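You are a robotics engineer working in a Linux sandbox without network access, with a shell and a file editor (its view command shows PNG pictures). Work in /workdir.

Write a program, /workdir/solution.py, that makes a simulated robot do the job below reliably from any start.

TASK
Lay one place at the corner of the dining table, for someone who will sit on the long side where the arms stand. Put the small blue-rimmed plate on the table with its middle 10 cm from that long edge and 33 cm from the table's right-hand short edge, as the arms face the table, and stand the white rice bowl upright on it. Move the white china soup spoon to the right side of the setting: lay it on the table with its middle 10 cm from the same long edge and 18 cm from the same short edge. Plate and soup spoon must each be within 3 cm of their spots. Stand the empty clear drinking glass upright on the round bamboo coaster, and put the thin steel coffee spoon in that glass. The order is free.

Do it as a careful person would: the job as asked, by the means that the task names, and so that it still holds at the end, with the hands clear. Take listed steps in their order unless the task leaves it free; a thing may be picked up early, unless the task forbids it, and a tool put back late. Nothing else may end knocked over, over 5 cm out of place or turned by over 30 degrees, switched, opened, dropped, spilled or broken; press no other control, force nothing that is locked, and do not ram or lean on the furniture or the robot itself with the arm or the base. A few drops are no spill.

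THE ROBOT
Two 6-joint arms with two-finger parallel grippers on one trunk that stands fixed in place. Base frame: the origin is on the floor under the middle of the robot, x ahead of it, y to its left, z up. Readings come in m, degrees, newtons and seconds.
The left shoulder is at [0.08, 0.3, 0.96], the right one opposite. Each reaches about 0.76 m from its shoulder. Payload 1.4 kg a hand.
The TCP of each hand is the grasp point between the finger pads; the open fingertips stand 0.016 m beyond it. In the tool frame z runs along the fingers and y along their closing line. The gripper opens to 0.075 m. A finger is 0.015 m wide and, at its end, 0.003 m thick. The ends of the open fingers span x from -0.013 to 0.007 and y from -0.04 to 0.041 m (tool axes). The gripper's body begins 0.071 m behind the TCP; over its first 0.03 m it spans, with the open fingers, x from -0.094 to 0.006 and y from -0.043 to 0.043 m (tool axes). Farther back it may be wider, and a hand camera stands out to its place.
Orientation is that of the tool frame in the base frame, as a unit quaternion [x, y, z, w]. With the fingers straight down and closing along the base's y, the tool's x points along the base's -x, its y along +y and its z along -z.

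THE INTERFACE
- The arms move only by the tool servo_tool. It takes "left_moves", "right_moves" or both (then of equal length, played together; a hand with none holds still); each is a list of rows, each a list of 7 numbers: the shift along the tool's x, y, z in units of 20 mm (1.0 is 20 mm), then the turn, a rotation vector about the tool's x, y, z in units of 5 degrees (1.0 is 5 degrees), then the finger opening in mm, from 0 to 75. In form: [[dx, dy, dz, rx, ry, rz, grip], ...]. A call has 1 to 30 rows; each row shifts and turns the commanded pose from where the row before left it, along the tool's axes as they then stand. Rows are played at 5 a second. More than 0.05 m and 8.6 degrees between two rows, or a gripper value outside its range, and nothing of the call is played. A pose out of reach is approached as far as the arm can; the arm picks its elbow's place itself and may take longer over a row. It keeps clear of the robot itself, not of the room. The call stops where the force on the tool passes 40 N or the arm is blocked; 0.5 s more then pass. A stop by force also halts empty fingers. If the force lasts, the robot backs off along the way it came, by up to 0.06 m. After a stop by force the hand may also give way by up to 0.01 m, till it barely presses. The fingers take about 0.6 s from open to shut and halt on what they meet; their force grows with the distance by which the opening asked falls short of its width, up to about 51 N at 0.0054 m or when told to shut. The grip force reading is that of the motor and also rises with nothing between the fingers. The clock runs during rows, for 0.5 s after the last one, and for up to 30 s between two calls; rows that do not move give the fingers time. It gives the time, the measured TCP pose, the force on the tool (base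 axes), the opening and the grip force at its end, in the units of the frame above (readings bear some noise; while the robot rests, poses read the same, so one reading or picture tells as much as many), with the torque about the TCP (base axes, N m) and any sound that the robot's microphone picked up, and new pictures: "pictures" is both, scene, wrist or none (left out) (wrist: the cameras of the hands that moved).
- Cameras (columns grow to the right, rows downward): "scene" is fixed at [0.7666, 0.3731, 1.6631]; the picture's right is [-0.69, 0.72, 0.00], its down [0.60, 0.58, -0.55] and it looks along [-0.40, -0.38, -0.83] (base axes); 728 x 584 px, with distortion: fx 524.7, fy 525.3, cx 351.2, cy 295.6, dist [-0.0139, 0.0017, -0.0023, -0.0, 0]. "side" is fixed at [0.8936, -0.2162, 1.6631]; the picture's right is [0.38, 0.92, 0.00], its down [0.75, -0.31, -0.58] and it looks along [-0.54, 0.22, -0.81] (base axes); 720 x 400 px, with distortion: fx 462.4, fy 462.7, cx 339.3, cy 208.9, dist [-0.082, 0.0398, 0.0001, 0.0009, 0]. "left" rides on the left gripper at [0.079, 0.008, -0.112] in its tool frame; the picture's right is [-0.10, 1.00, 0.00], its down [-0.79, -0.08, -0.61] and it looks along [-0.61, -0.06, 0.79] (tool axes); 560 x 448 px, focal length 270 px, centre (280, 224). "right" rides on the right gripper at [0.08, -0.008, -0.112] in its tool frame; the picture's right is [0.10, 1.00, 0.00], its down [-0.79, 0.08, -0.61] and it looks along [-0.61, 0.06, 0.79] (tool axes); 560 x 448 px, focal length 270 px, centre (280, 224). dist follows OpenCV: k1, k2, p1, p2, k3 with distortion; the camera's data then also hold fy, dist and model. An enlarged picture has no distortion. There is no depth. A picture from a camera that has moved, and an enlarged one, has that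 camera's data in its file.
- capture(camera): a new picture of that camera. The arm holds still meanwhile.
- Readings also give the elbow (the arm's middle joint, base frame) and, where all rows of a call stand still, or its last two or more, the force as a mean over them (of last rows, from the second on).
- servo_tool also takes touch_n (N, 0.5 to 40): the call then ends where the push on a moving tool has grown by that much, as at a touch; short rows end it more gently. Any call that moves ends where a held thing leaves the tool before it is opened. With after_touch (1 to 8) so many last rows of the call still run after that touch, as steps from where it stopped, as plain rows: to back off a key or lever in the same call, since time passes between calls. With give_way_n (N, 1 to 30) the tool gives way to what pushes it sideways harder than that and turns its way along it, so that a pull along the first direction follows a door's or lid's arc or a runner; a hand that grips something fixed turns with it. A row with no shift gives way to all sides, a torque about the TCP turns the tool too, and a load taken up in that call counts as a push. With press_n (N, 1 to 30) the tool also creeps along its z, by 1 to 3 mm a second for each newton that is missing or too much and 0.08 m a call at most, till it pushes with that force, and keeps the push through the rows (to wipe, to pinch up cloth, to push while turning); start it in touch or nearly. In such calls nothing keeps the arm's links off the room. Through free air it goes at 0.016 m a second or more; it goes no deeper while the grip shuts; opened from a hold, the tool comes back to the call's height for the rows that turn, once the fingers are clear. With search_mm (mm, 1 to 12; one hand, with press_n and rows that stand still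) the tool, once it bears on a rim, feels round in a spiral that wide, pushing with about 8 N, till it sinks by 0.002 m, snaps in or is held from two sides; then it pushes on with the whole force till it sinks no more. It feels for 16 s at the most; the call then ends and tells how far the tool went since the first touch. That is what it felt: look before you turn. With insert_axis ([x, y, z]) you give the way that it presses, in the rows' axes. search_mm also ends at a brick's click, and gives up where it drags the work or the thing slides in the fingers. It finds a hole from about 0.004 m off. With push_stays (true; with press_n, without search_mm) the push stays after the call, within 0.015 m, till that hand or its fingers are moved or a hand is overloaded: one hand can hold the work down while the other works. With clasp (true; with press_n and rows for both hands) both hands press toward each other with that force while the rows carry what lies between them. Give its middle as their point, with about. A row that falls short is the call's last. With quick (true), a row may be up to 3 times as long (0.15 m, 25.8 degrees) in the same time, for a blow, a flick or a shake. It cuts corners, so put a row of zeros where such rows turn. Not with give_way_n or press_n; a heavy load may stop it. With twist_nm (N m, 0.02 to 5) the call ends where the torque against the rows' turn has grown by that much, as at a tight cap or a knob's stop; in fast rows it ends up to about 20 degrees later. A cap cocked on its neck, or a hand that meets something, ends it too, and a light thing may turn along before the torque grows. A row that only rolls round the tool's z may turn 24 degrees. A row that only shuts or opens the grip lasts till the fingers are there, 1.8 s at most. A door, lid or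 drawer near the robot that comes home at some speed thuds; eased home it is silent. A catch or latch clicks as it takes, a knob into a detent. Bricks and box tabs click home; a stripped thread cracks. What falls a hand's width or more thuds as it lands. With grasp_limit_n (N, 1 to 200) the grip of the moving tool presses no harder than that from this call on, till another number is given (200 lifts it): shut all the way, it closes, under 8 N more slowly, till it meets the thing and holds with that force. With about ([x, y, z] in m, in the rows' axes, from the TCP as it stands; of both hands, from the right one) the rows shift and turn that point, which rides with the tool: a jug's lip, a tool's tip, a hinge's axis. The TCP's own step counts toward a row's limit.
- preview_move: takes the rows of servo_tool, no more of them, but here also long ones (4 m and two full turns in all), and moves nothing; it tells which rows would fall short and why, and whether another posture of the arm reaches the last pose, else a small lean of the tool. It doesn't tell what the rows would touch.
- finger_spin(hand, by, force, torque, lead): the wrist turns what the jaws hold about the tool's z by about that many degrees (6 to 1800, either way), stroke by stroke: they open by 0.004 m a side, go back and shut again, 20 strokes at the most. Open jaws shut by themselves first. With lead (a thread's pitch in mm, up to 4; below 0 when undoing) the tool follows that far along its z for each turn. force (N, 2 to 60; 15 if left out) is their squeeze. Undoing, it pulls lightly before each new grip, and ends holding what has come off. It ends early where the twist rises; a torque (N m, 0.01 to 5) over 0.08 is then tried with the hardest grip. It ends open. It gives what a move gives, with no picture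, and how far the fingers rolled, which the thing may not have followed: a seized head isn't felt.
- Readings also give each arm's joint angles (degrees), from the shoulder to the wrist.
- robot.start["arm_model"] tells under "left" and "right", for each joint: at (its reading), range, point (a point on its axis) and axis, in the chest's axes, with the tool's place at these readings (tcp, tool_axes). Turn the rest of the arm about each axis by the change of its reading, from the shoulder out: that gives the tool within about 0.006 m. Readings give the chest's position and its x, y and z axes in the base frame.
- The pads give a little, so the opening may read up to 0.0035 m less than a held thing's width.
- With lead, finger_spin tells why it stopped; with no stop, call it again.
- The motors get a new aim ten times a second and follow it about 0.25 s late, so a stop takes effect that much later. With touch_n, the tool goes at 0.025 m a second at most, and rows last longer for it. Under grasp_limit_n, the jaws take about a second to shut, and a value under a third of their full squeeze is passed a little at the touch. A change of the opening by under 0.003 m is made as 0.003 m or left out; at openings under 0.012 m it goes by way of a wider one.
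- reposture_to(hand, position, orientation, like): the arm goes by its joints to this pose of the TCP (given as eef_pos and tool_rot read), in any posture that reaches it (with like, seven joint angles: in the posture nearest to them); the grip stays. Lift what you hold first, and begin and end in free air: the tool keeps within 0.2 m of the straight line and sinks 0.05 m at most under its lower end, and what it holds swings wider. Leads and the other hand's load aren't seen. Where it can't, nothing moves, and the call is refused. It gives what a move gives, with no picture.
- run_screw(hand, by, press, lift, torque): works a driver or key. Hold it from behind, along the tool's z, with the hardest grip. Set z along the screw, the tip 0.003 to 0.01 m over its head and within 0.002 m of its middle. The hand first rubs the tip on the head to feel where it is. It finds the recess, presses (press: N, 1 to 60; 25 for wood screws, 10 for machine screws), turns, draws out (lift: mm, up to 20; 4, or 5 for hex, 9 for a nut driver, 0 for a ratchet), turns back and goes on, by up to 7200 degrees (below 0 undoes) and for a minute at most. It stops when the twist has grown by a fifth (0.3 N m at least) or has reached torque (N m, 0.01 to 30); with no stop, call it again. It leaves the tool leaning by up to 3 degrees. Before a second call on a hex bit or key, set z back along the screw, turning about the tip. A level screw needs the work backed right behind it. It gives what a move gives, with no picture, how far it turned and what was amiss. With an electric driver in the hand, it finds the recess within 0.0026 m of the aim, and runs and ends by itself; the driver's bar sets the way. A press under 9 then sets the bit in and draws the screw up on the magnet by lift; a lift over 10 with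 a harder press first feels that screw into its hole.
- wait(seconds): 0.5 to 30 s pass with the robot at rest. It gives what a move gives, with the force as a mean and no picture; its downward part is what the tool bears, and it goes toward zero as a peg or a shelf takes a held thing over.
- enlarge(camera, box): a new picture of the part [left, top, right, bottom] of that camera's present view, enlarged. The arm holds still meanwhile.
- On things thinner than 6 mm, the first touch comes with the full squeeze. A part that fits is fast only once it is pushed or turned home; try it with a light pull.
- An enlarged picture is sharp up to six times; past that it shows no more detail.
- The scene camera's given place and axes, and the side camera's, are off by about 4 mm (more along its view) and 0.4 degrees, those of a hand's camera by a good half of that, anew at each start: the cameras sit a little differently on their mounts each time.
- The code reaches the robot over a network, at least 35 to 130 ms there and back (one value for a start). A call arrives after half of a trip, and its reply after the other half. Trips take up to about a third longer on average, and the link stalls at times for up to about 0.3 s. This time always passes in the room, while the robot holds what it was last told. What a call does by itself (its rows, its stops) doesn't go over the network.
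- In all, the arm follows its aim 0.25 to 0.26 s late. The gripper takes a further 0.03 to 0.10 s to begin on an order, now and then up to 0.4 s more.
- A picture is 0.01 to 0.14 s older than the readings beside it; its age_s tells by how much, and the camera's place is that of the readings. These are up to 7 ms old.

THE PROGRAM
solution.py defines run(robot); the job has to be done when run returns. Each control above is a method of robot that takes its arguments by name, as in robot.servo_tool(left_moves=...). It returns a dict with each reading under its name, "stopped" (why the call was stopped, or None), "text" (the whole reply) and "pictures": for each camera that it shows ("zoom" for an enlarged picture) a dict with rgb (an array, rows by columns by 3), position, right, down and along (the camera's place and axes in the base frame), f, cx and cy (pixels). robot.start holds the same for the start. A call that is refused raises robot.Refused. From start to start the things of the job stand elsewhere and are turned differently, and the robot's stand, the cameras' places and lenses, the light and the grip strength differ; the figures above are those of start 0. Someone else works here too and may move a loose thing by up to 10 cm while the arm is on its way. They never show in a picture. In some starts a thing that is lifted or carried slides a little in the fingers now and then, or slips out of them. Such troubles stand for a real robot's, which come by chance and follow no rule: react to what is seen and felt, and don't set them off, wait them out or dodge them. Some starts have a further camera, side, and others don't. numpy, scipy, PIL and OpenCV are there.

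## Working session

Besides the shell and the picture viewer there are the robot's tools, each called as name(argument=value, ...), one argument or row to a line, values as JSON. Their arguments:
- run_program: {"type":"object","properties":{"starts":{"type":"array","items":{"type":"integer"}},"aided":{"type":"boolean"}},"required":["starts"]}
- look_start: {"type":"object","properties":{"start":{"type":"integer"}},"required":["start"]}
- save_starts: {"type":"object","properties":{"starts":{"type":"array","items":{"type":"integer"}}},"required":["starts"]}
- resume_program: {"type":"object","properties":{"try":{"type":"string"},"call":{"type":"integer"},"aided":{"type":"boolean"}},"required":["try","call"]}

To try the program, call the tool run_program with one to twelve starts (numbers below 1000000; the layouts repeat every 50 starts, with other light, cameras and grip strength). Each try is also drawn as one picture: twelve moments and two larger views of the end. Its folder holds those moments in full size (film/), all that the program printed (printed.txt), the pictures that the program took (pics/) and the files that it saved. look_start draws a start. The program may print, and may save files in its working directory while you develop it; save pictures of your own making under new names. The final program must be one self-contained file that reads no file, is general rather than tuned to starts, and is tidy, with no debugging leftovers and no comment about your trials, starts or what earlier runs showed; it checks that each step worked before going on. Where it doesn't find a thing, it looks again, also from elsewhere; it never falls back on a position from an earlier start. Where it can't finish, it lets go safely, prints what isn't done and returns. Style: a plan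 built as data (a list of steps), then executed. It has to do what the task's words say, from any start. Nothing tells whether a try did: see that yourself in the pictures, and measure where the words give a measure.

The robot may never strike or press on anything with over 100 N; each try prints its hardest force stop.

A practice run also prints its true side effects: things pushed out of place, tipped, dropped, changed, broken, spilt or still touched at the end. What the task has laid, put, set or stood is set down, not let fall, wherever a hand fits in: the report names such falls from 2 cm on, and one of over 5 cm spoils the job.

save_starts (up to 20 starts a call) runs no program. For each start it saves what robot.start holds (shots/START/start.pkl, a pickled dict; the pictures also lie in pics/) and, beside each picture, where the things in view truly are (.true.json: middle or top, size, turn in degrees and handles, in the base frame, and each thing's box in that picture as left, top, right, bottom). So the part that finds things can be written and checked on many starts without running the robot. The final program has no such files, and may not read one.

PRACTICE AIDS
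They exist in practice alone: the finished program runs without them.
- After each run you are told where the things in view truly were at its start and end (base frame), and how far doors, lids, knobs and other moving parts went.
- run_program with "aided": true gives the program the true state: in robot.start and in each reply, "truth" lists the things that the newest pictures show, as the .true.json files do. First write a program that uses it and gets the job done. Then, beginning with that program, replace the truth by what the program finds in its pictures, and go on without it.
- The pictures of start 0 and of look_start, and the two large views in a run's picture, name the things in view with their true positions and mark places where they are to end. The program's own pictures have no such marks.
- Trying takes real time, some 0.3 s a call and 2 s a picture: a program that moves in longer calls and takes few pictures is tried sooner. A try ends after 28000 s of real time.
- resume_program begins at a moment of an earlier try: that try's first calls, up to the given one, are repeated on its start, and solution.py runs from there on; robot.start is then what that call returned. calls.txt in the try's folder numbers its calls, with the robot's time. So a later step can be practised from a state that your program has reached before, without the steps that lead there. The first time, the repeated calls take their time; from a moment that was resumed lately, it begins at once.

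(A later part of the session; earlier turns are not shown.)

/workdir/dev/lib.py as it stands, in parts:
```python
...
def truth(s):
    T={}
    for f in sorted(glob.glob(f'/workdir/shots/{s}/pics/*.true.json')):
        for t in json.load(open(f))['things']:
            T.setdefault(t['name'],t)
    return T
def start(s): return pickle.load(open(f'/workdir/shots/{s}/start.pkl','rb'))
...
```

```bash
cd /workdir && ls -la . parts dev runs && cat dev/build.py && cat parts/1_base.py
```

```text
.:
total 44
drwxr-xr-x  9 agent agent 4096 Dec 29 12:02 .
drwxr-xr-x 22 root  root  4096 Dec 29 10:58 ..
drwxr-xr-x  2 agent agent 4096 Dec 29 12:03 dev
drwxr-xr-x  2 agent agent 4096 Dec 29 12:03 parts
drwxr-xr-x  2 agent agent 4096 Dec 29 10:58 pics
drwxr-xr-x  5 agent agent 4096 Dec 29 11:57 runs
drwxr-xr-x 42 agent agent 4096 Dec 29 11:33 shots
-rw-r--r--  1 agent agent 2394 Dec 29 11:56 solution.py
drwxr-xr-x  3 agent agent 4096 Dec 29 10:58 start0
drwxr-xr-x  2 agent agent 4096 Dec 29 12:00 view

dev:
total 72
drwxr-xr-x 2 agent agent  4096 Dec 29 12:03 .
drwxr-xr-x 9 agent agent  4096 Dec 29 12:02 ..
-rw-r--r-- 1 agent agent   287 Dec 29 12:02 build.py
-rw-r--r-- 1 agent agent 19318 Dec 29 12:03 core.py
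-rw-r--r-- 1 agent agent  2790 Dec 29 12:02 fitspoon.py
-rw-r--r-- 1 agent agent  1049 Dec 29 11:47 gridfit0.py
-rw-r--r-- 1 agent agent  2168 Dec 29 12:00 ik0.py
-rw-r--r-- 1 agent agent   921 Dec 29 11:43 kin.py
-rw-r--r-- 1 agent agent  1707 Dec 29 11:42 lib.py
-rw-r--r-- 1 agent agent   610 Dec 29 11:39 mosaic.py
-rw-r--r-- 1 agent agent  4083 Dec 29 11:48 reg0.py
-rw-r--r-- 1 agent agent   894 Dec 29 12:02 t_corner.py
-rw-r--r-- 1 agent agent  1577 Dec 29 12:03 t_find.py
-rw-r--r-- 1 agent agent   643 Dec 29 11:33 tab.py

parts:
total 32
drwxr-xr-x 2 agent agent 4096 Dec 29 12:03 .
drwxr-xr-x 9 agent agent 4096 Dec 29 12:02 ..
-rw-r--r-- 1 agent agent 2910 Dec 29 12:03 1_base.py
-rw-r--r-- 1 agent agent 8618 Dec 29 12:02 2_view.py
-rw-r--r-- 1 agent agent 7790 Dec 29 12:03 3_things.py

runs:
total 20
drwxr-xr-x 5 agent agent 4096 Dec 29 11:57 .
drwxr-xr-x 9 agent agent 4096 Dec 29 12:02 ..
drwxr-xr-x 4 agent agent 4096 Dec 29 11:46 003_start0
drwxr-xr-x 4 agent agent 4096 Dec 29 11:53 004_start0
drwxr-xr-x 4 agent agent 4096 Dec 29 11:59 005_start0
import glob,sys
src=''.join(open(f).read() for f in sorted(glob.glob('/workdir/parts/[0-9]*.py')))
open('/workdir/dev/core.py','w').write(src)
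if len(sys.argv)>1:
    extra=''.join(open(f).read() for f in sys.argv[1:] if f!='final')
    open('/workdir/solution.py','w').write(src+extra)
import itertools
from dataclasses import dataclass, field
from functools import cached_property

import cv2
import numpy as np
from scipy.fft import fft2, ifft2
from scipy.optimize import least_squares
from scipy.spatial.transform import Rotation

# The table: its height, and its tile joints (first one from each edge, then their pitch).
TABLE_HEIGHT = 0.76
FIRST_JOINT, TILE_PITCH = 0.12, 0.195
WORK_AREA = ((-0.02, 0.33), (-0.02, 0.85))
UP = np.array([0.0, 0.0, 1.0])


# ---------------------------------------------------------------------------------------------
# Geometry. Poses are 4 x 4 matrices, single or stacked.
# ---------------------------------------------------------------------------------------------

def pose(position=(0, 0, 0), rotation=np.eye(3)):
    position, rotation = np.asarray(position, float), np.asarray(rotation, float)
    out = np.zeros(np.broadcast_shapes(position.shape[:-1], rotation.shape[:-2]) + (4, 4))
    out[..., :3, :3], out[..., :3, 3], out[..., 3, 3] = rotation, position, 1
    return out


def rotation(vector):
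    vector = np.asarray(vector, float)
    return Rotation.from_rotvec(vector.reshape(-1, 3)).as_matrix().reshape(vector.shape + (3,))


def turn(axis, degrees):
    return rotation(np.radians(degrees)[..., None] * np.eye(3)["xyz".index(axis)])


def rotation_between(a, b):
    """The rotation vector, in the common frame, that turns pose a's axes into pose b's."""
    return Rotation.from_matrix(b[..., :3, :3] @ np.swapaxes(a[..., :3, :3], -1, -2)).as_rotvec()


def nudged(base, change):
    """The pose shifted by change[:3] and turned about its own origin by change[3:]."""
    change = np.asarray(change, float)
    return pose(base[..., :3, 3] + change[..., :3], rotation(change[..., 3:]) @ base[..., :3, :3])


def shifted(base, shift):
    return pose(base[..., :3, 3] + shift, base[..., :3, :3])


def place(poses, points):
    """Points (m, 3) of a body at each of the poses."""
    return points @ np.swapaxes(poses[..., :3, :3], -1, -2) + poses[..., None, :3, 3]


def inverse(poses):
    return np.linalg.inv(poses)


def heading(vector):
    return np.degrees(np.arctan2(vector[..., 1], vector[..., 0]))


def length(vector):
    return np.linalg.norm(vector, axis=-1)


def lattice(*axes):
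    return np.stack(np.meshgrid(*axes, indexing="ij"), -1).reshape(-1, len(axes))


def nearest_rotation(matrix):
    u, _, v = np.linalg.svd(np.asarray(matrix, float))
    return u @ v


def polyline(corners, spacing):
    corners = np.asarray(corners, float)
    legs = [np.linspace(a, b, int(np.ceil(length(b - a) / spacing)), endpoint=False)
            for a, b in zip(corners, corners[1:])]
    return np.vstack(legs + [corners[-1:]])


def ring(radius, z, count=48, start=0, end=360):
    angle = np.radians(np.linspace(start, end, count + 1))
    return np.c_[np.c_[np.cos(angle), np.sin(angle)] * radius, np.full(count + 1, z)]
```

```bash
cd /workdir && cat parts/2_view.py
```

```text
# ---------------------------------------------------------------------------------------------
# Pictures, and where they were taken from
# ---------------------------------------------------------------------------------------------

CHANNELS = {
    "white": lambda rgb: rgb.min(-1),
    "grey": lambda rgb: rgb.mean(-1),
    "blue": lambda rgb: rgb[..., 2] - rgb[..., 0],
    "orange": lambda rgb: rgb[..., 0] - rgb[..., 2],
    "joint": lambda rgb: rgb[..., 0] - 0.7 * rgb[..., 1] - 0.3 * rgb[..., 2],
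}


def camera_pose(picture):
    axes = np.transpose([picture["right"], picture["down"], picture["along"]])
    return pose(picture["position"], nearest_rotation(axes))


def sample(image, pixels):
    """The image's values at the pixels (..., 2); zero outside it."""
    flat = np.clip(pixels, -9, 9999).astype(np.float32).reshape(-1, 2)
    rows = np.resize(flat, (-(-len(flat) // 1024), 1024, 2))
    values = cv2.remap(image, rows, None, cv2.INTER_LINEAR)
    return values.reshape((-1,) + image.shape[2:])[:len(flat)].reshape(pixels.shape[:-1] + image.shape[2:])


def edge_field(image, blur, contrast):
    """The image's gradient, saturating towards length 1 above the contrast (levels a pixel)."""
    smooth = cv2.GaussianBlur(image, (0, 0), blur)
    gradient = np.dstack([cv2.Sobel(smooth, cv2.CV_32F, 1, 0), cv2.Sobel(smooth, cv2.CV_32F, 0, 1)]) / 8
    return gradient / np.sqrt((gradient ** 2).sum(-1, keepdims=True) + contrast ** 2)


class View:
    """An undistorted picture with the pose of its camera."""

    def __init__(self, picture, where):
        self.pose = where
        self.focal = np.array([picture["f"], picture.get("fy", picture["f"])])
        self.centre = np.array([picture["cx"], picture["cy"]]) - 0.5
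        self.rgb = picture["rgb"].astype(np.float32)
        self.clear = np.ones(self.rgb.shape[:2], np.float32)
        if "dist" in picture:
            lens = np.diag([*self.focal, 1.0])
            lens[:2, 2] = self.centre
            self.rgb, self.clear = (cv2.undistort(image, lens, np.array(picture["dist"], float))
                                    for image in (self.rgb, self.clear))
            self.clear = cv2.erode(np.floor(self.clear + 0.01), np.ones((7, 7)))
        self._edges = {}

    def pixels(self, points, where=None):
        where = self.pose if where is None else where
        local = (points - where[..., None, :3, 3]) @ where[..., :3, :3]
        return local[..., :2] / np.maximum(local[..., 2:], 1e-4) * self.focal + self.centre

    def distance(self, point):
        return length(point - self.pose[:3, 3])

    def edges(self, channel, blur, contrast):
        key = channel, blur, contrast
        if key not in self._edges:
            self._edges[key] = edge_field(CHANNELS[channel](self.rgb), blur, contrast) * self.clear[..., None]
        return self._edges[key]

    def top_view(self, image, xs, ys, z):
        """The image as it lies on the level plane at height z; rows follow x, columns y."""
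        return sample(image, self.pixels(lattice(xs, ys, [z]))).reshape(len(xs), len(ys), *image.shape[2:])

    @cached_property
    def joints(self):
        """How much each pixel looks like a thin orange tile joint."""
        orange = cv2.GaussianBlur(CHANNELS["joint"](self.rgb), (0, 0), 0.8)
        disc = cv2.getStructuringElement(cv2.MORPH_ELLIPSE, (15, 15))
        return cv2.morphologyEx(orange, cv2.MORPH_TOPHAT, disc) * self.clear


def joint_lines():
    """Points on the tile joints of the table's near part, and the joints' directions there."""
    places = FIRST_JOINT + TILE_PITCH * np.arange(6)
    long = lattice(places[:3], np.arange(0.006, 1.1, 0.007), [0])
    short = lattice(np.arange(0.006, 0.56, 0.007), places, [0])
    return np.vstack([long, short]), np.repeat([[0, 1, 0], [1, 0, 0]], [len(long), len(short)], axis=0)


def find_corner(views):
    """The table's near right corner (x, y), from views whose poses are in the base frame."""
    step = 0.002
    xs, ys = np.arange(0.1, 1.0, step), np.arange(-0.8, 0.7, step)
    joints, borders = np.zeros((2, len(xs), len(ys))), np.zeros((2, len(xs), len(ys)))
    for view in views:
        seen = cv2.erode(np.floor(view.top_view(view.clear, xs, ys, TABLE_HEIGHT) + 0.01), np.ones((9, 9)))
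        ridge = np.clip(view.top_view(view.joints, xs, ys, TABLE_HEIGHT) / 25, 0, 1)
        warmth = edge_field(view.top_view(CHANNELS["orange"](view.rgb), xs, ys, TABLE_HEIGHT), 2, 2)
        for axis, along in enumerate([(41, 1), (1, 41)]):
            line = cv2.blur(ridge * seen, along)
            joints[axis] += line - cv2.blur(line, (15, 15))
            borders[axis] += warmth[..., 1 - axis] * seen

    def beyond(image, axis, reach):
        """At each cell, the mean of the image from there on along the axis."""
        size = (int(reach / step), 1) if axis else (1, int(reach / step))
        return cv2.blur(image, size, anchor=(0, 0), borderType=cv2.BORDER_CONSTANT)

    score = 0
    for axis, reach in enumerate([0.7, 0.3]):
        lines = cv2.GaussianBlur(beyond(joints[axis], 1 - axis, reach), (0, 0), 1.5)
        score = score + beyond(borders[axis], 1 - axis, reach)
        for k in range(-1, 2 + axis):
            offset = round((FIRST_JOINT + k * TILE_PITCH) / step)
            score = score + np.roll(lines, -offset, axis) * (1 if k >= 0 else -1)
    i, j = np.unravel_index(score[:len(xs) // 2, :len(ys) // 2].argmax(), (len(xs) // 2, len(ys) // 2))
    return np.array([xs[i], ys[j]])


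def joints_in_sight(view, farthest):
    points, directions = joint_lines()
    margin = np.abs(view.pixels(points) - view.centre) - view.centre
    distance = view.distance(points)
    keep = (margin < 30).all(1) & (distance > 0.07) & (distance < farthest)
    return points[keep], directions[keep]


def aim_roughly(view, pivot):
    """Turns the view about the pivot until the tile joints roughly fit; for errors up to 9 degrees."""
    points = joints_in_sight(view, 0.6)[0][::2]
    angles = np.radians(np.arange(-9, 9.1))
    turns = pose(pivot) @ pose(rotation=rotation(lattice(angles, angles, angles))) @ pose(-pivot)
    ridge = cv2.GaussianBlur(np.clip(view.joints - 8, 0, 20), (0, 0), 3)
    scores = sample(ridge, view.pixels(points, turns @ view.pose)) @ (1 / view.distance(points))
    view.pose = turns[scores.argmax()] @ view.pose


def register(view, spread, spans, farthest):
    """Fits the view's pose to the tile joints.

    spread is the covariance of the present pose's error, spans are the shrinking search widths
    in pixels. Returns the covariance that remains and the number of joint points that fit.
    """
    points, directions = joints_in_sight(view, farthest)
    whiten = inverse(np.linalg.cholesky(spread))
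    first, change, noise = view.pose, np.zeros(6), 1.0

    def misfit(change):
        return ((view.pixels(points[found], nudged(first, change)) - seen) * normals[found]).sum(1)

    def residuals(change):
        error = misfit(change)
        robust = np.sign(error) * scale * np.sqrt(np.log1p((error / scale) ** 2))
        return np.r_[robust / noise, whiten @ change]

    for span in spans:
        now = nudged(first, change)
        pixels = view.pixels(points, now)
        tangents = view.pixels(points + 1e-3 * directions, now) - pixels
        normals = tangents[:, ::-1] * [-1, 1] / (length(tangents)[:, None] + 1e-9)
        steps = np.arange(-span - 5, span + 5.1, 0.5)
        across = pixels[:, None] + steps[:, None] * normals[:, None]
        profiles = sample(view.joints, across)
        best = np.where(np.abs(steps) <= span, profiles, 0).argmax(1)
        peak = profiles[np.arange(len(points)), best]
        found = (peak > 14) & (sample(view.clear, across).min(1) > 0.5)
        weights = np.maximum(profiles - peak[:, None] / 2, 0) * (np.abs(steps - steps[best, None]) <= 6)
        offsets = weights[found] @ steps / weights[found].sum(1)
        seen, scale = pixels[found] + offsets[:, None] * normals[found], max(0.5, span / 8)
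        solution = least_squares(residuals, change, x_scale=np.sqrt(np.diag(spread)))
        change = solution.x
    view.pose = nudged(first, change)
    return inverse(solution.jac.T @ solution.jac), int((np.abs(misfit(change)) < 1).sum())


def fixed_views(pictures, corner):
    """Views of the fixed cameras in the table frame, each fitted to the tile joints."""
    views = {}
    for name, picture in pictures.items():
        views[name] = View(picture, pose([*-corner, -TABLE_HEIGHT]) @ camera_pose(picture))
        register(views[name], np.diag([0.008] * 3 + [0.01] * 3) ** 2, (10, 5, 3), 3.0)
    return views
```

```bash
cd /workdir && cat parts/3_things.py && cat dev/lib.py dev/kin.py dev/ik0.py dev/t_find.py
```

```text
# ---------------------------------------------------------------------------------------------
# The things, and finding them. A thing's frame lies on the table under its middle; a spoon's
# x runs from the handle to the bowl.
# ---------------------------------------------------------------------------------------------

@dataclass
class Stroke:
    """A piece of outline, anticlockwise from above. The channel rises inward (sign 1), falls
    inward (-1) or just changes (0)."""
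    points: np.ndarray
    channel: str
    sign: int = 1
    weight: float = 1.0


@dataclass
class Shape:
    outline: list
    level: float                 # height of the outline's most telling part
    columns: np.ndarray          # the room it takes: upright cylinders (x, y, radius, top)
    headings: tuple = (0,)       # the ways it can be turned that look different
    contrast: float = 10.0
    sure: float = 0.5            # the match from which one picture counts as showing it
    faces_camera: bool = False   # the outline is a silhouette, given for a camera along x


def spoon_shape(handle, bowl, **rest):
    """handle: stations (x, half width, z); bowl: (x, half length, half width, z)."""
    side = polyline(handle, 0.004)
    oval = ring(bowl[1:3], bowl[3], 20, -160, 160) + [bowl[0], 0, 0]
    spine = polyline(handle, 0.012)
    columns = [(x, 0, half, z) for x, half, z in spine]
    columns += [(bowl[0] + k * (bowl[1] - bowl[2]), 0, bowl[2], bowl[3]) for k in (-1, 1)]
    return Shape([Stroke(np.vstack([side[::-1], side * [1, -1, 1]]), "white", weight=1.5), Stroke(oval, "white")],
                 columns=np.array(columns), headings=tuple(range(0, 360, 4)), **rest)


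PLATE_RADII, PLATE_RIM = np.array([0.080, 0.076]), 0.022
BOWL_RADIUS, BOWL_RIM = 0.055, 0.056
GLASS_RADIUS, GLASS_FOOT, GLASS_RIM = 0.036, 0.0295, 0.085
COASTER_RADIUS, COASTER_TOP = 0.047, 0.006
GLASS_SIDE = polyline([ring(GLASS_FOOT, 0.004, 1, 84)[0], ring(GLASS_RADIUS, GLASS_RIM - 0.004, 1, 84)[0]], 0.006)

SHAPES = {
    "plate": Shape(
        [Stroke(ring(PLATE_RADII * 0.915, PLATE_RIM - 0.001), "blue", -1),
         Stroke(ring(PLATE_RADII * 0.915, PLATE_RIM - 0.001), "white"),
         Stroke(ring(PLATE_RADII * 0.985, PLATE_RIM), "blue")],
        PLATE_RIM, np.array([(0, 0, PLATE_RADII[0], PLATE_RIM)]), headings=(0, 45, 90, 135)),
    "bowl": Shape(
        [Stroke(ring(BOWL_RADIUS, BOWL_RIM), "white")],
        BOWL_RIM, np.array([(0, 0, BOWL_RADIUS, BOWL_RIM)])),
    "coaster": Shape(
        [Stroke(ring(COASTER_RADIUS - 0.001, COASTER_TOP - 0.001), "orange")],
        COASTER_TOP, np.array([(0, 0, COASTER_RADIUS, COASTER_TOP)])),
    "glass": Shape(
        [Stroke(ring(GLASS_RADIUS, GLASS_RIM), "grey", 0, 2.0),
         Stroke(GLASS_SIDE, "grey", 0, 0.6), Stroke(GLASS_SIDE * [1, -1, 1], "grey", 0, 0.6),
         Stroke(ring(GLASS_FOOT, 0.002, 14, -70, 70), "grey", 0, 0.3)],
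        GLASS_RIM, np.array([(0, 0, GLASS_RADIUS, GLASS_RIM)]), contrast=4.0, sure=0.3, faces_camera=True),
    "soup spoon": spoon_shape(
        [(-0.068, 0.0066, 0.0025), (-0.047, 0.0082, 0.0066), (-0.005, 0.0046, 0.0184), (0.011, 0.0046, 0.0125)],
        (0.039, 0.028, 0.020, 0.012), level=0.012),
    "coffee spoon": spoon_shape(
        [(-0.075, 0.0035, 0.003), (-0.050, 0.0041, 0.0065), (0.025, 0.0025, 0.0103), (0.044, 0.0023, 0.0065)],
        (0.059, 0.0157, 0.011, 0.005), level=0.007),
}


def match(shape, view, poses, blur=1):
    """How well the view shows the outline at each pose (at most 1), and the part of it in sight."""
    toward = place(inverse(poses), view.pose[None, :3, 3])[:, 0]
    if shape.faces_camera:
        poses = poses @ pose(rotation=turn("z", heading(toward)))
    score = in_sight = 0
    for stroke in shape.outline:
        pixels = view.pixels(place(poses, stroke.points))
        middles, legs = (pixels[:, 1:] + pixels[:, :-1]) / 2, np.diff(pixels, axis=1)
        legs /= length(legs)[..., None] + 1e-9
        edges = sample(view.edges(stroke.channel, blur, shape.contrast), middles)
        across = edges[..., 0] * legs[..., 1] - edges[..., 1] * legs[..., 0]
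        if stroke.sign:
            fit = stroke.sign * across * np.sign(toward[:, 2:])
        else:
            fit = across ** 2 - (edges * legs).sum(-1) ** 2
        score = score + stroke.weight * fit.mean(1)
        in_sight = in_sight + stroke.weight * sample(view.clear, middles).mean(1)
    total = sum(stroke.weight for stroke in shape.outline)
    return score / total, in_sight / total


def best_fit(shape, views, start, vary, steps):
    """Searches round the start, in ever finer steps (m). vary(pose, step) gives the poses to try."""
    for step in steps:
        poses = vary(start, step)
        total = 0
        for view in views:
            step_in_pixels = step * view.focal[0] / view.distance(start[:3, 3])
            total = total + match(shape, view, poses, 1 if step_in_pixels < 2 else 2 if step_in_pixels < 4 else 3)[0]
        start = poses[np.argmax(total)]
    return start


def refine(shape, views, start, steps=(0.002, 0.0008, 0.0003)):
    """The best fitting pose near the start for a thing that stands on a level surface."""
    reach = np.arange(-3, 4)
    radians_per_metre = {1: 0, 4: 150}.get(len(shape.headings), 15)
    turns = reach * radians_per_metre if radians_per_metre else [0]
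    changes = lattice(reach, reach, [0], [0], [0], turns)
    return best_fit(shape, views, start, lambda at, step: nudged(at, changes * step), steps)


def evidence(shape, views, where):
    """The match in each of the views that has enough of the outline in sight, best first."""
    results = [np.ravel(match(shape, view, where[None])) for view in views]
    return sorted((score / max(in_sight, 0.6) for score, in_sight in results if in_sight > 0.3), reverse=True)


def proposals(shape, views, z, count):
    """The likeliest poses in the whole work area, from top views at the outline's level."""
    step, half = 0.002, 45
    xs, ys = (np.arange(low - half * step, high + half * step, step) for low, high in WORK_AREA)
    strokes = [stroke for stroke in shape.outline if np.ptp(stroke.points[:, 2]) < 0.02
               and abs(stroke.points[:, 2].mean() - shape.level) < 0.01]

    def as_complex(vectors, sign):
        numbers = vectors[..., 0] + 1j * vectors[..., 1]
        return sign * numbers if sign else numbers ** 2

    spectra = []
    for stroke in strokes:
        total = 0
        for view in views:
            top = view.top_view(CHANNELS[stroke.channel](view.rgb), xs, ys, z + shape.level)
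            clear = cv2.erode(view.top_view(view.clear, xs, ys, z + shape.level), np.ones((5, 5)))
            total = total + as_complex(edge_field(top, 0.9, shape.contrast)[..., ::-1], stroke.sign) * clear
        spectra.append(fft2(total.astype(np.complex64)))
    scores = []
    for angle in shape.headings:
        product = 0
        for stroke, spectrum in zip(strokes, spectra):
            points = polyline(stroke.points @ turn("z", angle).T, step / 2)[:, :2]
            legs = np.diff(points, axis=0)
            inward = legs[:, ::-1] * [-1, 1] / length(legs)[:, None]
            kernel = np.zeros(spectrum.shape, np.complex64)
            np.add.at(kernel, tuple(np.round(points[1:] / step).astype(int).T),
                      as_complex(inward, abs(stroke.sign)) * stroke.weight / len(legs))
            product = product + spectrum * fft2(kernel).conj()
        scores.append(ifft2(product).real[half:-half, half:-half])
    best, which = np.max(scores, 0), np.argmax(scores, 0)
    peaks = np.argwhere(best == cv2.dilate(best, np.ones((9, 9))))
    peaks = peaks[np.argsort(-best[tuple(peaks.T)])[:count]]
    return [pose([xs[i + half], ys[j + half], z], turn("z", shape.headings[which[i, j]])) for i, j in peaks]


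import json,glob,os,pickle,numpy as np,cv2
from scipy.spatial.transform import Rotation as Rot
def truth(s):
    T={}
    for f in sorted(glob.glob(f'/workdir/shots/{s}/pics/*.true.json')):
        for t in json.load(open(f))['things']:
            T.setdefault(t['name'],t)
    return T
def start(s): return pickle.load(open(f'/workdir/shots/{s}/start.pkl','rb'))
def corner(s):
    c=truth(s)['bamboo coaster']['centre']; return np.array([c[0]-0.24,c[1]-0.36])
def project(p,X):
    R=np.array([p['right'],p['down'],p['along']],float); u,_,v=np.linalg.svd(R); R=u@v
    c=(np.asarray(X)-np.array(p['position']))@R.T
    z=np.maximum(c[...,2],1e-3); x=c[...,0]/z; y=c[...,1]/z
    if 'dist' in p:
        k1,k2,p1,p2,k3=p['dist']; r2=x*x+y*y; g=1+k1*r2+k2*r2**2+k3*r2**3
        x,y=x*g+2*p1*x*y+p2*(r2+2*x*x),y*g+p1*(r2+2*y*y)+2*p2*x*y
    return np.stack([x*p['f']+p['cx']-.5,y*p.get('fy',p['f'])+p['cy']-.5],-1)
def ortho(p,x0,x1,y0,y1,res,z=0.76):
    xs=np.arange(x0,x1,res); ys=np.arange(y0,y1,res)
    X=np.stack(np.broadcast_arrays(xs[:,None],ys[None,:],z),-1)
    uv=project(p,X).astype(np.float32)
    return cv2.remap(p['rgb'],uv[...,0],uv[...,1],cv2.INTER_LINEAR)
def grid(ims,cols):
    h=max(i.shape[0] for i in ims);w=max(i.shape[1] for i in ims)
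    rows=(len(ims)+cols-1)//cols
    M=np.zeros((rows*h,cols*w,3),np.uint8)
    for k,i in enumerate(ims): M[k//cols*h:k//cols*h+i.shape[0],k%cols*w:k%cols*w+i.shape[1]]=i if i.ndim==3 else i[...,None]
    return M
def save(name,rgb): cv2.imwrite('/workdir/view/'+name,np.ascontiguousarray(rgb[...,::-1]) if rgb.ndim==3 else rgb)
def loadpic(path):
    p=json.load(open(path[:-4]+'.json')); p['rgb']=cv2.imread(path)[...,::-1].copy(); return p
import numpy as np, pickle
from scipy.spatial.transform import Rotation as Rot
def frame(p,R):
    T=np.eye(4); T[:3,:3]=R; T[:3,3]=p; return T
def tool(azim,tilt,roll=0):
    """fingers lean by tilt from straight down toward azim; then roll about the fingers"""
    down=np.diag([-1.,1,-1])
    return Rot.from_euler('ZY',[azim,-tilt],degrees=True).as_matrix()@down@Rot.from_euler('z',roll,degrees=True).as_matrix()
def read(r,h): return frame(r[h+'_eef_pos'],Rot.from_quat(r[h+'_tool_rot']).as_matrix())
def rows(A,B,grip,step=0.03,turn=7):
    rv=Rot.from_matrix(A[:3,:3].T@B[:3,:3]).as_rotvec()
    n=int(max(1,np.ceil(np.linalg.norm(B[:3,3]-A[:3,3])/step),np.ceil(np.degrees(np.linalg.norm(rv))/turn)))
    out=[];R=A[:3,:3]
    for i in range(n):
        out.append([*(R.T@(B[:3,3]-A[:3,3])/n/0.02),*(np.degrees(rv)/n/5),grip]); R=R@Rot.from_rotvec(rv/n).as_matrix()
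    return [[float(v) for v in r] for r in out]
import sys; sys.path.insert(0,'/workdir/dev')
from reg0 import *
import re
np.set_printoptions(precision=2,suppress=True,linewidth=200)
def fk(m,q):
    T=np.eye(4)
    for i,qi in zip((0,1,3,4,5,6),q):
        a=np.array(m['axis'][i]); a=a/np.linalg.norm(a); R=Rot.from_rotvec(a*np.radians(qi-m['at'][i])).as_matrix(); p=np.array(m['point'][i])
        T=T@frame(p-R@p,R)
    u,_,v=np.linalg.svd(np.array(m['tool_axes']).T)
    return frame([0,0,.96],np.eye(3))@T@frame(m['tcp'],u@v)
def ik(m,T,q0):
    def f(q):
        F=fk(m,q); return np.r_[(F-T)[:3,3],.2*Rot.from_matrix(F[:3,:3]@T[:3,:3].T).as_rotvec()]
    return least_squares(f,q0,xtol=1e-12,ftol=1e-12,gtol=1e-14).x
L=pickle.load(open('/workdir/runs/003_start0/log.pkl','rb')); S=L[0][2]
m=S['arm_model']['left']; prev=None
for l in open('/workdir/runs/005_start0/printed.txt'):
    if l.startswith('go') and 'None' in l:
        v=[np.array(x.replace(',',' ').split(),float) for x in re.findall(r'\[([^\]]+)\]',l)[:4]]
        q=v[3][[0,1,3,4,5,6]]; B=frame(v[0]-v[1]/1e3,tool(10,0))
        if v[0][0]>.5 or q[3]>100: break
        qc=ik(m,B,q)
        if prev is not None: print(q-prev,'lag',qc-q)
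        prev=q
    if 'stopped' in l: break
for h in('left','right'):
  m=S['arm_model'][h]; prev=None; ref=None; out=[]
  for k,B,r in L[9:]:
    if k==h and r['pictures']:
        q=np.array(r[h+'_joint angles'])[[0,1,3,4,5,6]]
        if ref is None and abs(q[3]-87.5)<.3 and q[0]>20: ref=B@np.linalg.inv(read(r,h)); ref=np.linalg.inv(B)@read(r,h)
        elif ref is not None and q[3]<87: out.append(np.r_[q-prev,ik(m,B@ref,q)-q])
        elif ref is not None: break
        prev=q
  out=np.array(out); 
  print(h,[ (np.mean(out[out[:,j]>1,6+j]).round(2),np.mean(out[out[:,j]<-1,6+j]).round(2)) for j in range(6)])
# finger outline
for h in('left','right'):
    ims=[cv2.resize(start(s)['pictures'][h]['rgb'][165:285,140:420],None,fx=3,fy=3,interpolation=cv2.INTER_CUBIC) for s in range(40)]
    save(f'f_{h}.png',np.median(ims,0).astype(np.uint8))
a=[cv2.imread(f'/workdir/view/f_{h}.png') for h in('left','right')]
cv2.imwrite('/workdir/view/f.png',np.clip(np.hstack(a)*1.6,0,255).astype(np.uint8))
import sys,time; sys.path.insert(0,'/workdir/dev')
import lib
from core import *
np.set_printoptions(precision=2,suppress=True,linewidth=200)
N={'plate':'small plate','bowl':'child rice bowl','coaster':'bamboo coaster','glass':'juice glass','soup spoon':'china spoon','coffee spoon':'coffee spoon'}
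cams=sys.argv[1].split(','); names=sys.argv[2].split(',') if len(sys.argv)>2 else list(N)
R={n:[] for n in names}
for s in range(40):
    d=lib.start(s); c=lib.corner(s); T=lib.truth(s)
    V=list(fixed_views({k:d['pictures'][k] for k in cams},c).values())
    for n in names:
        t0=time.time(); sh=SHAPES[n]; t=T[N[n]]; tp=np.array(t['centre'][:2])-c
        C=[refine(sh,V,p) for p in proposals(sh,V,0,8)]
        ev=[evidence(sh,V,p) for p in C]; tot=np.array([sum(e) for e in ev])
        err=np.array([length(p[:2,3]-tp) for p in C]); good=err<0.008
        if 'spoon' in n: good&=np.array([abs((heading(p[:3,0])-t['yaw']+180)%360-180)<10 for p in C])
        g=tot[good].max() if good.any() else 0; b=tot[err>0.02].max() if (err>0.02).any() else 0
        i=np.where(good,tot,-1).argmax()
        R[n].append((g,b,*(C[i][:2,3]-tp)*1e3*good.any(),time.time()-t0))
        if g<b+0.1*len(cams): print(s,n,'true',tp,np.array(ev[i]) if good.any() else None,'false',C[np.where(err>.02,tot,-1).argmax()][:2,3],np.array(ev[np.where(err>.02,tot,-1).argmax()]))
for n in names:
    r=np.array(R[n]); print(n,'true',np.percentile(r[:,0],[0,10,50]),'false',np.percentile(r[:,1],[50,90,100]),'err',r[:,2:4].mean(0),r[:,2:4].std(0),abs(r[:,2:4]).max(),'t',r[:,4].mean().round(2))
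```

View /workdir/start0/pics/000_scene.png

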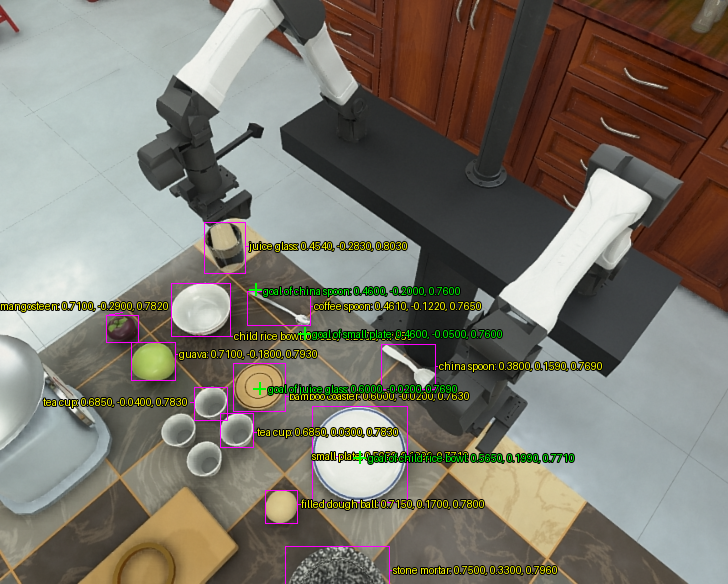

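View /workdir/start0/pics/000_right.png

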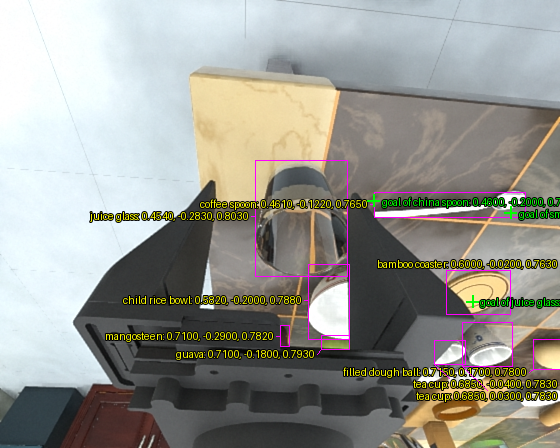

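```bash
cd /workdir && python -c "
import sys; sys.path.insert(0,'dev')
import lib, json
d=lib.start(0)
print([k for k in d])
print(json.dumps(d['arm_model']['right']))
print(json.dumps(d['arm_model']['left']))
for k,p in d['pictures'].items(): print(k,{a:b for a,b in p.items() if a!='rgb'})
T=lib.truth(0)
for n in ['small plate','child rice bowl','china spoon','juice glass','bamboo coaster','coffee spoon']: print(T[n])
"; cat solution.py; ls runs/003_start0 view
```

```text
['stopped', 'text', 't', 'left_eef_pos', 'left_tool_rot', 'left_ft_force', 'left_ft_torque', 'left_gripper_width', 'left_gripper_force', 'left_joint angles', 'left_elbow', 'right_eef_pos', 'right_tool_rot', 'right_ft_force', 'right_ft_torque', 'right_gripper_width', 'right_gripper_force', 'right_joint angles', 'right_elbow', 'chest position', 'chest axes', 'pictures', 'arm_model']
{"at": [-0.3, 26.71, 0.0, 93.35, 59.81, 90.33, -0.27], "range": [[-148.0, 173.0], [-88.0, 118.0], [0.0, 0.0], [2.0, 175.0], [-88.0, 88.0], [2.0, 178.0], [-118.0, 118.0]], "point": [[0.06, -0.3, -0.0409], [0.08, -0.3001, 0.0], [0.08, -0.3001, 0.0], [0.1987, -0.3007, 0.2358], [0.4408, -0.302, 0.165], [0.4804, -0.3022, 0.0911], [0.441, -0.3022, 0.0557]], "axis": [[0.0, 0.0, 1.0], [0.0053, 1.0, 0.0], [0.0, 0.0, 0.0], [0.0053, 1.0, 0.0], [0.0053, 1.0, 0.0], [-1.0, 0.0053, -0.0021], [0.002, -0.0058, -1.0]], "slides": [false, false, false, false, false, false, false], "tcp": [0.3973, -0.3029, -0.0754], "tool_axes": [[-1.0, 0.0006, -0.0021], [0.0006, 1.0, -0.0058], [0.002, -0.0058, -1.0]]}
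{"at": [0.3, 26.75, 0.0, 93.18, 60.12, 90.2, -0.25], "range": [[-148.0, 173.0], [-88.0, 118.0], [0.0, 0.0], [2.0, 175.0], [-88.0, 88.0], [2.0, 178.0], [-118.0, 118.0]], "point": [[0.06, 0.3, -0.0409], [0.08, 0.2999, 0.0], [0.08, 0.2999, 0.0], [0.1988, 0.2993, 0.2358], [0.4411, 0.298, 0.1655], [0.4805, 0.2978, 0.0915], [0.441, 0.2982, 0.0562]], "axis": [[0.0, 0.0, -1.0], [0.0052, 1.0, 0.0], [0.0, 0.0, 0.0], [0.0052, 1.0, 0.0], [0.0052, 1.0, 0.0], [1.0, -0.0052, -0.0008], [0.0008, -0.0035, 1.0]], "slides": [false, false, false, false, false, false, false], "tcp": [0.3969, 0.299, -0.0747], "tool_axes": [[-1.0, 0.0096, 0.0009], [0.0096, 0.9999, 0.0035], [-0.0008, 0.0035, -1.0]]}
scene {'position': array([0.7666, 0.3731, 1.6631]), 'right': array([-0.6926,  0.7213,  0.    ]), 'down': array([ 0.6003,  0.5763, -0.5546]), 'along': array([-0.4   , -0.3841, -0.8321]), 'f': 524.7, 'cx': 351.2, 'cy': 295.6, 'fy': 525.3, 'dist': array([-0.0139,  0.0017, -0.0023, -0.    ,  0.    ]), 'model': 'radial', 'age_s': 0.05}
right {'position': array([ 0.317 , -0.3083,  0.9971]), 'right': array([-0.0973,  0.9953, -0.0068]), 'down': array([0.7861, 0.081 , 0.6128]), 'along': array([ 0.6103,  0.0543, -0.7903]), 'f': 269.6, 'cx': 280.0, 'cy': 224.0, 'age_s': 0.024}
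left {'position': array([0.3174, 0.3069, 0.9967]), 'right': array([0.1069, 0.9943, 0.0027]), 'down': array([ 0.7872, -0.0862,  0.6106]), 'along': array([ 0.6072, -0.0631, -0.792 ]), 'f': 269.6, 'cx': 280.0, 'cy': 224.0, 'age_s': 0.032}
side {'position': array([ 0.8936, -0.2162,  1.6631]), 'right': array([0.3822, 0.9241, 0.    ]), 'down': array([ 0.7526, -0.3113, -0.5802]), 'along': array([-0.5361,  0.2218, -0.8145]), 'f': 462.4, 'cx': 339.3, 'cy': 208.9, 'fy': 462.7, 'dist': array([-0.082 ,  0.0398,  0.0001,  0.0009,  0.    ]), 'model': 'radial', 'age_s': 0.048}
{'name': 'small plate', 'centre': [0.565, 0.199, 0.771], 'size': [0.16, 0.152, 0.023], 'yaw': 179.0, 'tilt': 0, 'foot_top_z': [0.76, 0.783], 'box': [138, 226, 272, 313]}
{'name': 'child rice bowl', 'centre': [0.582, -0.2, 0.788], 'size': [0.109, 0.11, 0.056], 'yaw': 0.0, 'tilt': 0, 'foot_top_z': [0.76, 0.816]}
{'name': 'china spoon', 'centre': [0.38, 0.159, 0.769], 'size': [0.135, 0.04, 0.018], 'yaw': 90.0, 'tilt': 0, 'foot_top_z': [0.76, 0.778], 'box': [30, 93, 189, 143]}
{'name': 'juice glass', 'centre': [0.454, -0.283, 0.803], 'size': [0.072, 0.073, 0.085], 'yaw': -63.0, 'tilt': 0, 'foot_top_z': [0.76, 0.845]}
{'name': 'bamboo coaster', 'centre': [0.6, -0.02, 0.763], 'size': [0.094, 0.094, 0.006], 'yaw': 0.0, 'tilt': 0, 'foot_top_z': [0.76, 0.766], 'box': [18, 266, 97, 311]}
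{'name': 'coffee spoon', 'centre': [0.461, -0.122, 0.765], 'size': [0.15, 0.022, 0.01], 'yaw': 103.0, 'tilt': 0, 'foot_top_z': [0.76, 0.77]}
import numpy as np, pickle
from scipy.spatial.transform import Rotation as Rot
def frame(p,R):
    T=np.eye(4); T[:3,:3]=R; T[:3,3]=p; return T
def tool(azim,tilt,roll=0):
    """fingers lean by tilt from straight down toward azim; then roll about the fingers"""
    down=np.diag([-1.,1,-1])
    return Rot.from_euler('ZY',[azim,-tilt],degrees=True).as_matrix()@down@Rot.from_euler('z',roll,degrees=True).as_matrix()
def read(r,h): return frame(r[h+'_eef_pos'],Rot.from_quat(r[h+'_tool_rot']).as_matrix())
def rows(A,B,grip,step=0.03,turn=7):
    rv=Rot.from_matrix(A[:3,:3].T@B[:3,:3]).as_rotvec()
    n=int(max(1,np.ceil(np.linalg.norm(B[:3,3]-A[:3,3])/step),np.ceil(np.degrees(np.linalg.norm(rv))/turn)))
    out=[];R=A[:3,:3]
    for i in range(n):
        out.append([*(R.T@(B[:3,3]-A[:3,3])/n/0.02),*(np.degrees(rv)/n/5),grip]); R=R@Rot.from_rotvec(rv/n).as_matrix()
    return [[float(v) for v in r] for r in out]
def run(robot):
    h='left'; cmd=[read(robot.start,h)]
    def show(tag,r):
        M=read(r,h); B=cmd[0]
        print(f'{tag:8s}',np.round(M[:3,3],4),'err',np.round((M[:3,3]-B[:3,3])*1e3,1),np.round(Rot.from_matrix(M[:3,:3]@B[:3,:3].T).as_rotvec(degrees=True),1),r['stopped'],r[h+'_joint angles'],r[h+'_ft_force'],r['t'],[v for k,v in r.items() if 'reach' in k or 'touch' in k])
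    def go(p,R,grip=0,step=0.03,tail=0,**k):
        B=frame(p,R); rs=rows(cmd[0],B,grip,step)+[[0]*6+[grip]]*tail
        r=robot.servo_tool(**{h+'_moves':rs},**k); cmd[0]=B; show('go',r); return r
    def rest(n):
        for s in (0.5,0.5,1,2,4)[:n]: show('wait',robot.wait(seconds=s))
    go([0.45,0.38,0.88],tool(10,0)); rest(5)
    go([0.45,0.38,0.82],tool(10,0)); rest(5)
    go([0.45,0.38,0.85],tool(10,0)); rest(5)
    go([0.45,0.38,0.80],tool(10,0),step=0.005); rest(3)
    for z in (0.79,0.785,0.78,0.775,0.77,0.765,0.76): go([0.45,0.38,z],tool(10,0),tail=3)
    for z in (0.765,0.77,0.775,0.78,0.785,0.82): go([0.45,0.38,z],tool(10,0),tail=3)
    for n in (3,5,8):
        r=go([0.45,0.38,0.76],tool(10,0),step=0.004,touch_n=n); print(r['text'][-500:]); rest(2); cmd[0]=read(r,h)
        go([0.45,0.38,0.82],tool(10,0)); rest(2)
    go([0.6,0.38,0.85],tool(10,45)); rest(4)
    go([0.6,0.38,0.80],tool(10,45)); rest(4)
    for n in (2,4):
        r=go([0.6,0.38,0.755],tool(10,45),step=0.004,touch_n=n); rest(2); cmd[0]=read(r,h)
        go([0.6,0.38,0.81],tool(10,45)); rest(2)
runs/003_start0:
calls.txt
film
film.png
log.pkl
pics
printed.txt
solution.py

view:
f.png
f_left.png
f_right.png
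m1.png
m2.png
m3.png
median.png
w.png
z.png
z2.png
```

```bash
cd /workdir && ls runs/004_start0/pics | head -40 && python -c "
import cv2
for f in ['z','z2','w','f']: print(f,cv2.imread('view/'+f+'.png').shape)"
```

```text
000_left.json
000_left.png
000_right.json
000_right.png
000_scene.json
000_scene.png
000_side.json
000_side.png
003_right.json
003_right.png
005_right.json
005_right.png
006_zoom.json
006_zoom.png
007_right.json
007_right.png
008_zoom.json
008_zoom.png
009_right.json
009_right.png
010_zoom.json
010_zoom.png
011_right.json
011_right.png
013_zoom.json
013_zoom.png
014_zoom.json
014_zoom.png
015_right.json
015_right.png
016_zoom.json
016_zoom.png
017_zoom.json
017_zoom.png
025_right.json
025_right.png
027_zoom.json
027_zoom.png
035_right.json
035_right.png
z (360, 2000, 3)
z2 (440, 2160, 3)
w (1344, 2240, 3)
f (360, 1680, 3)
```

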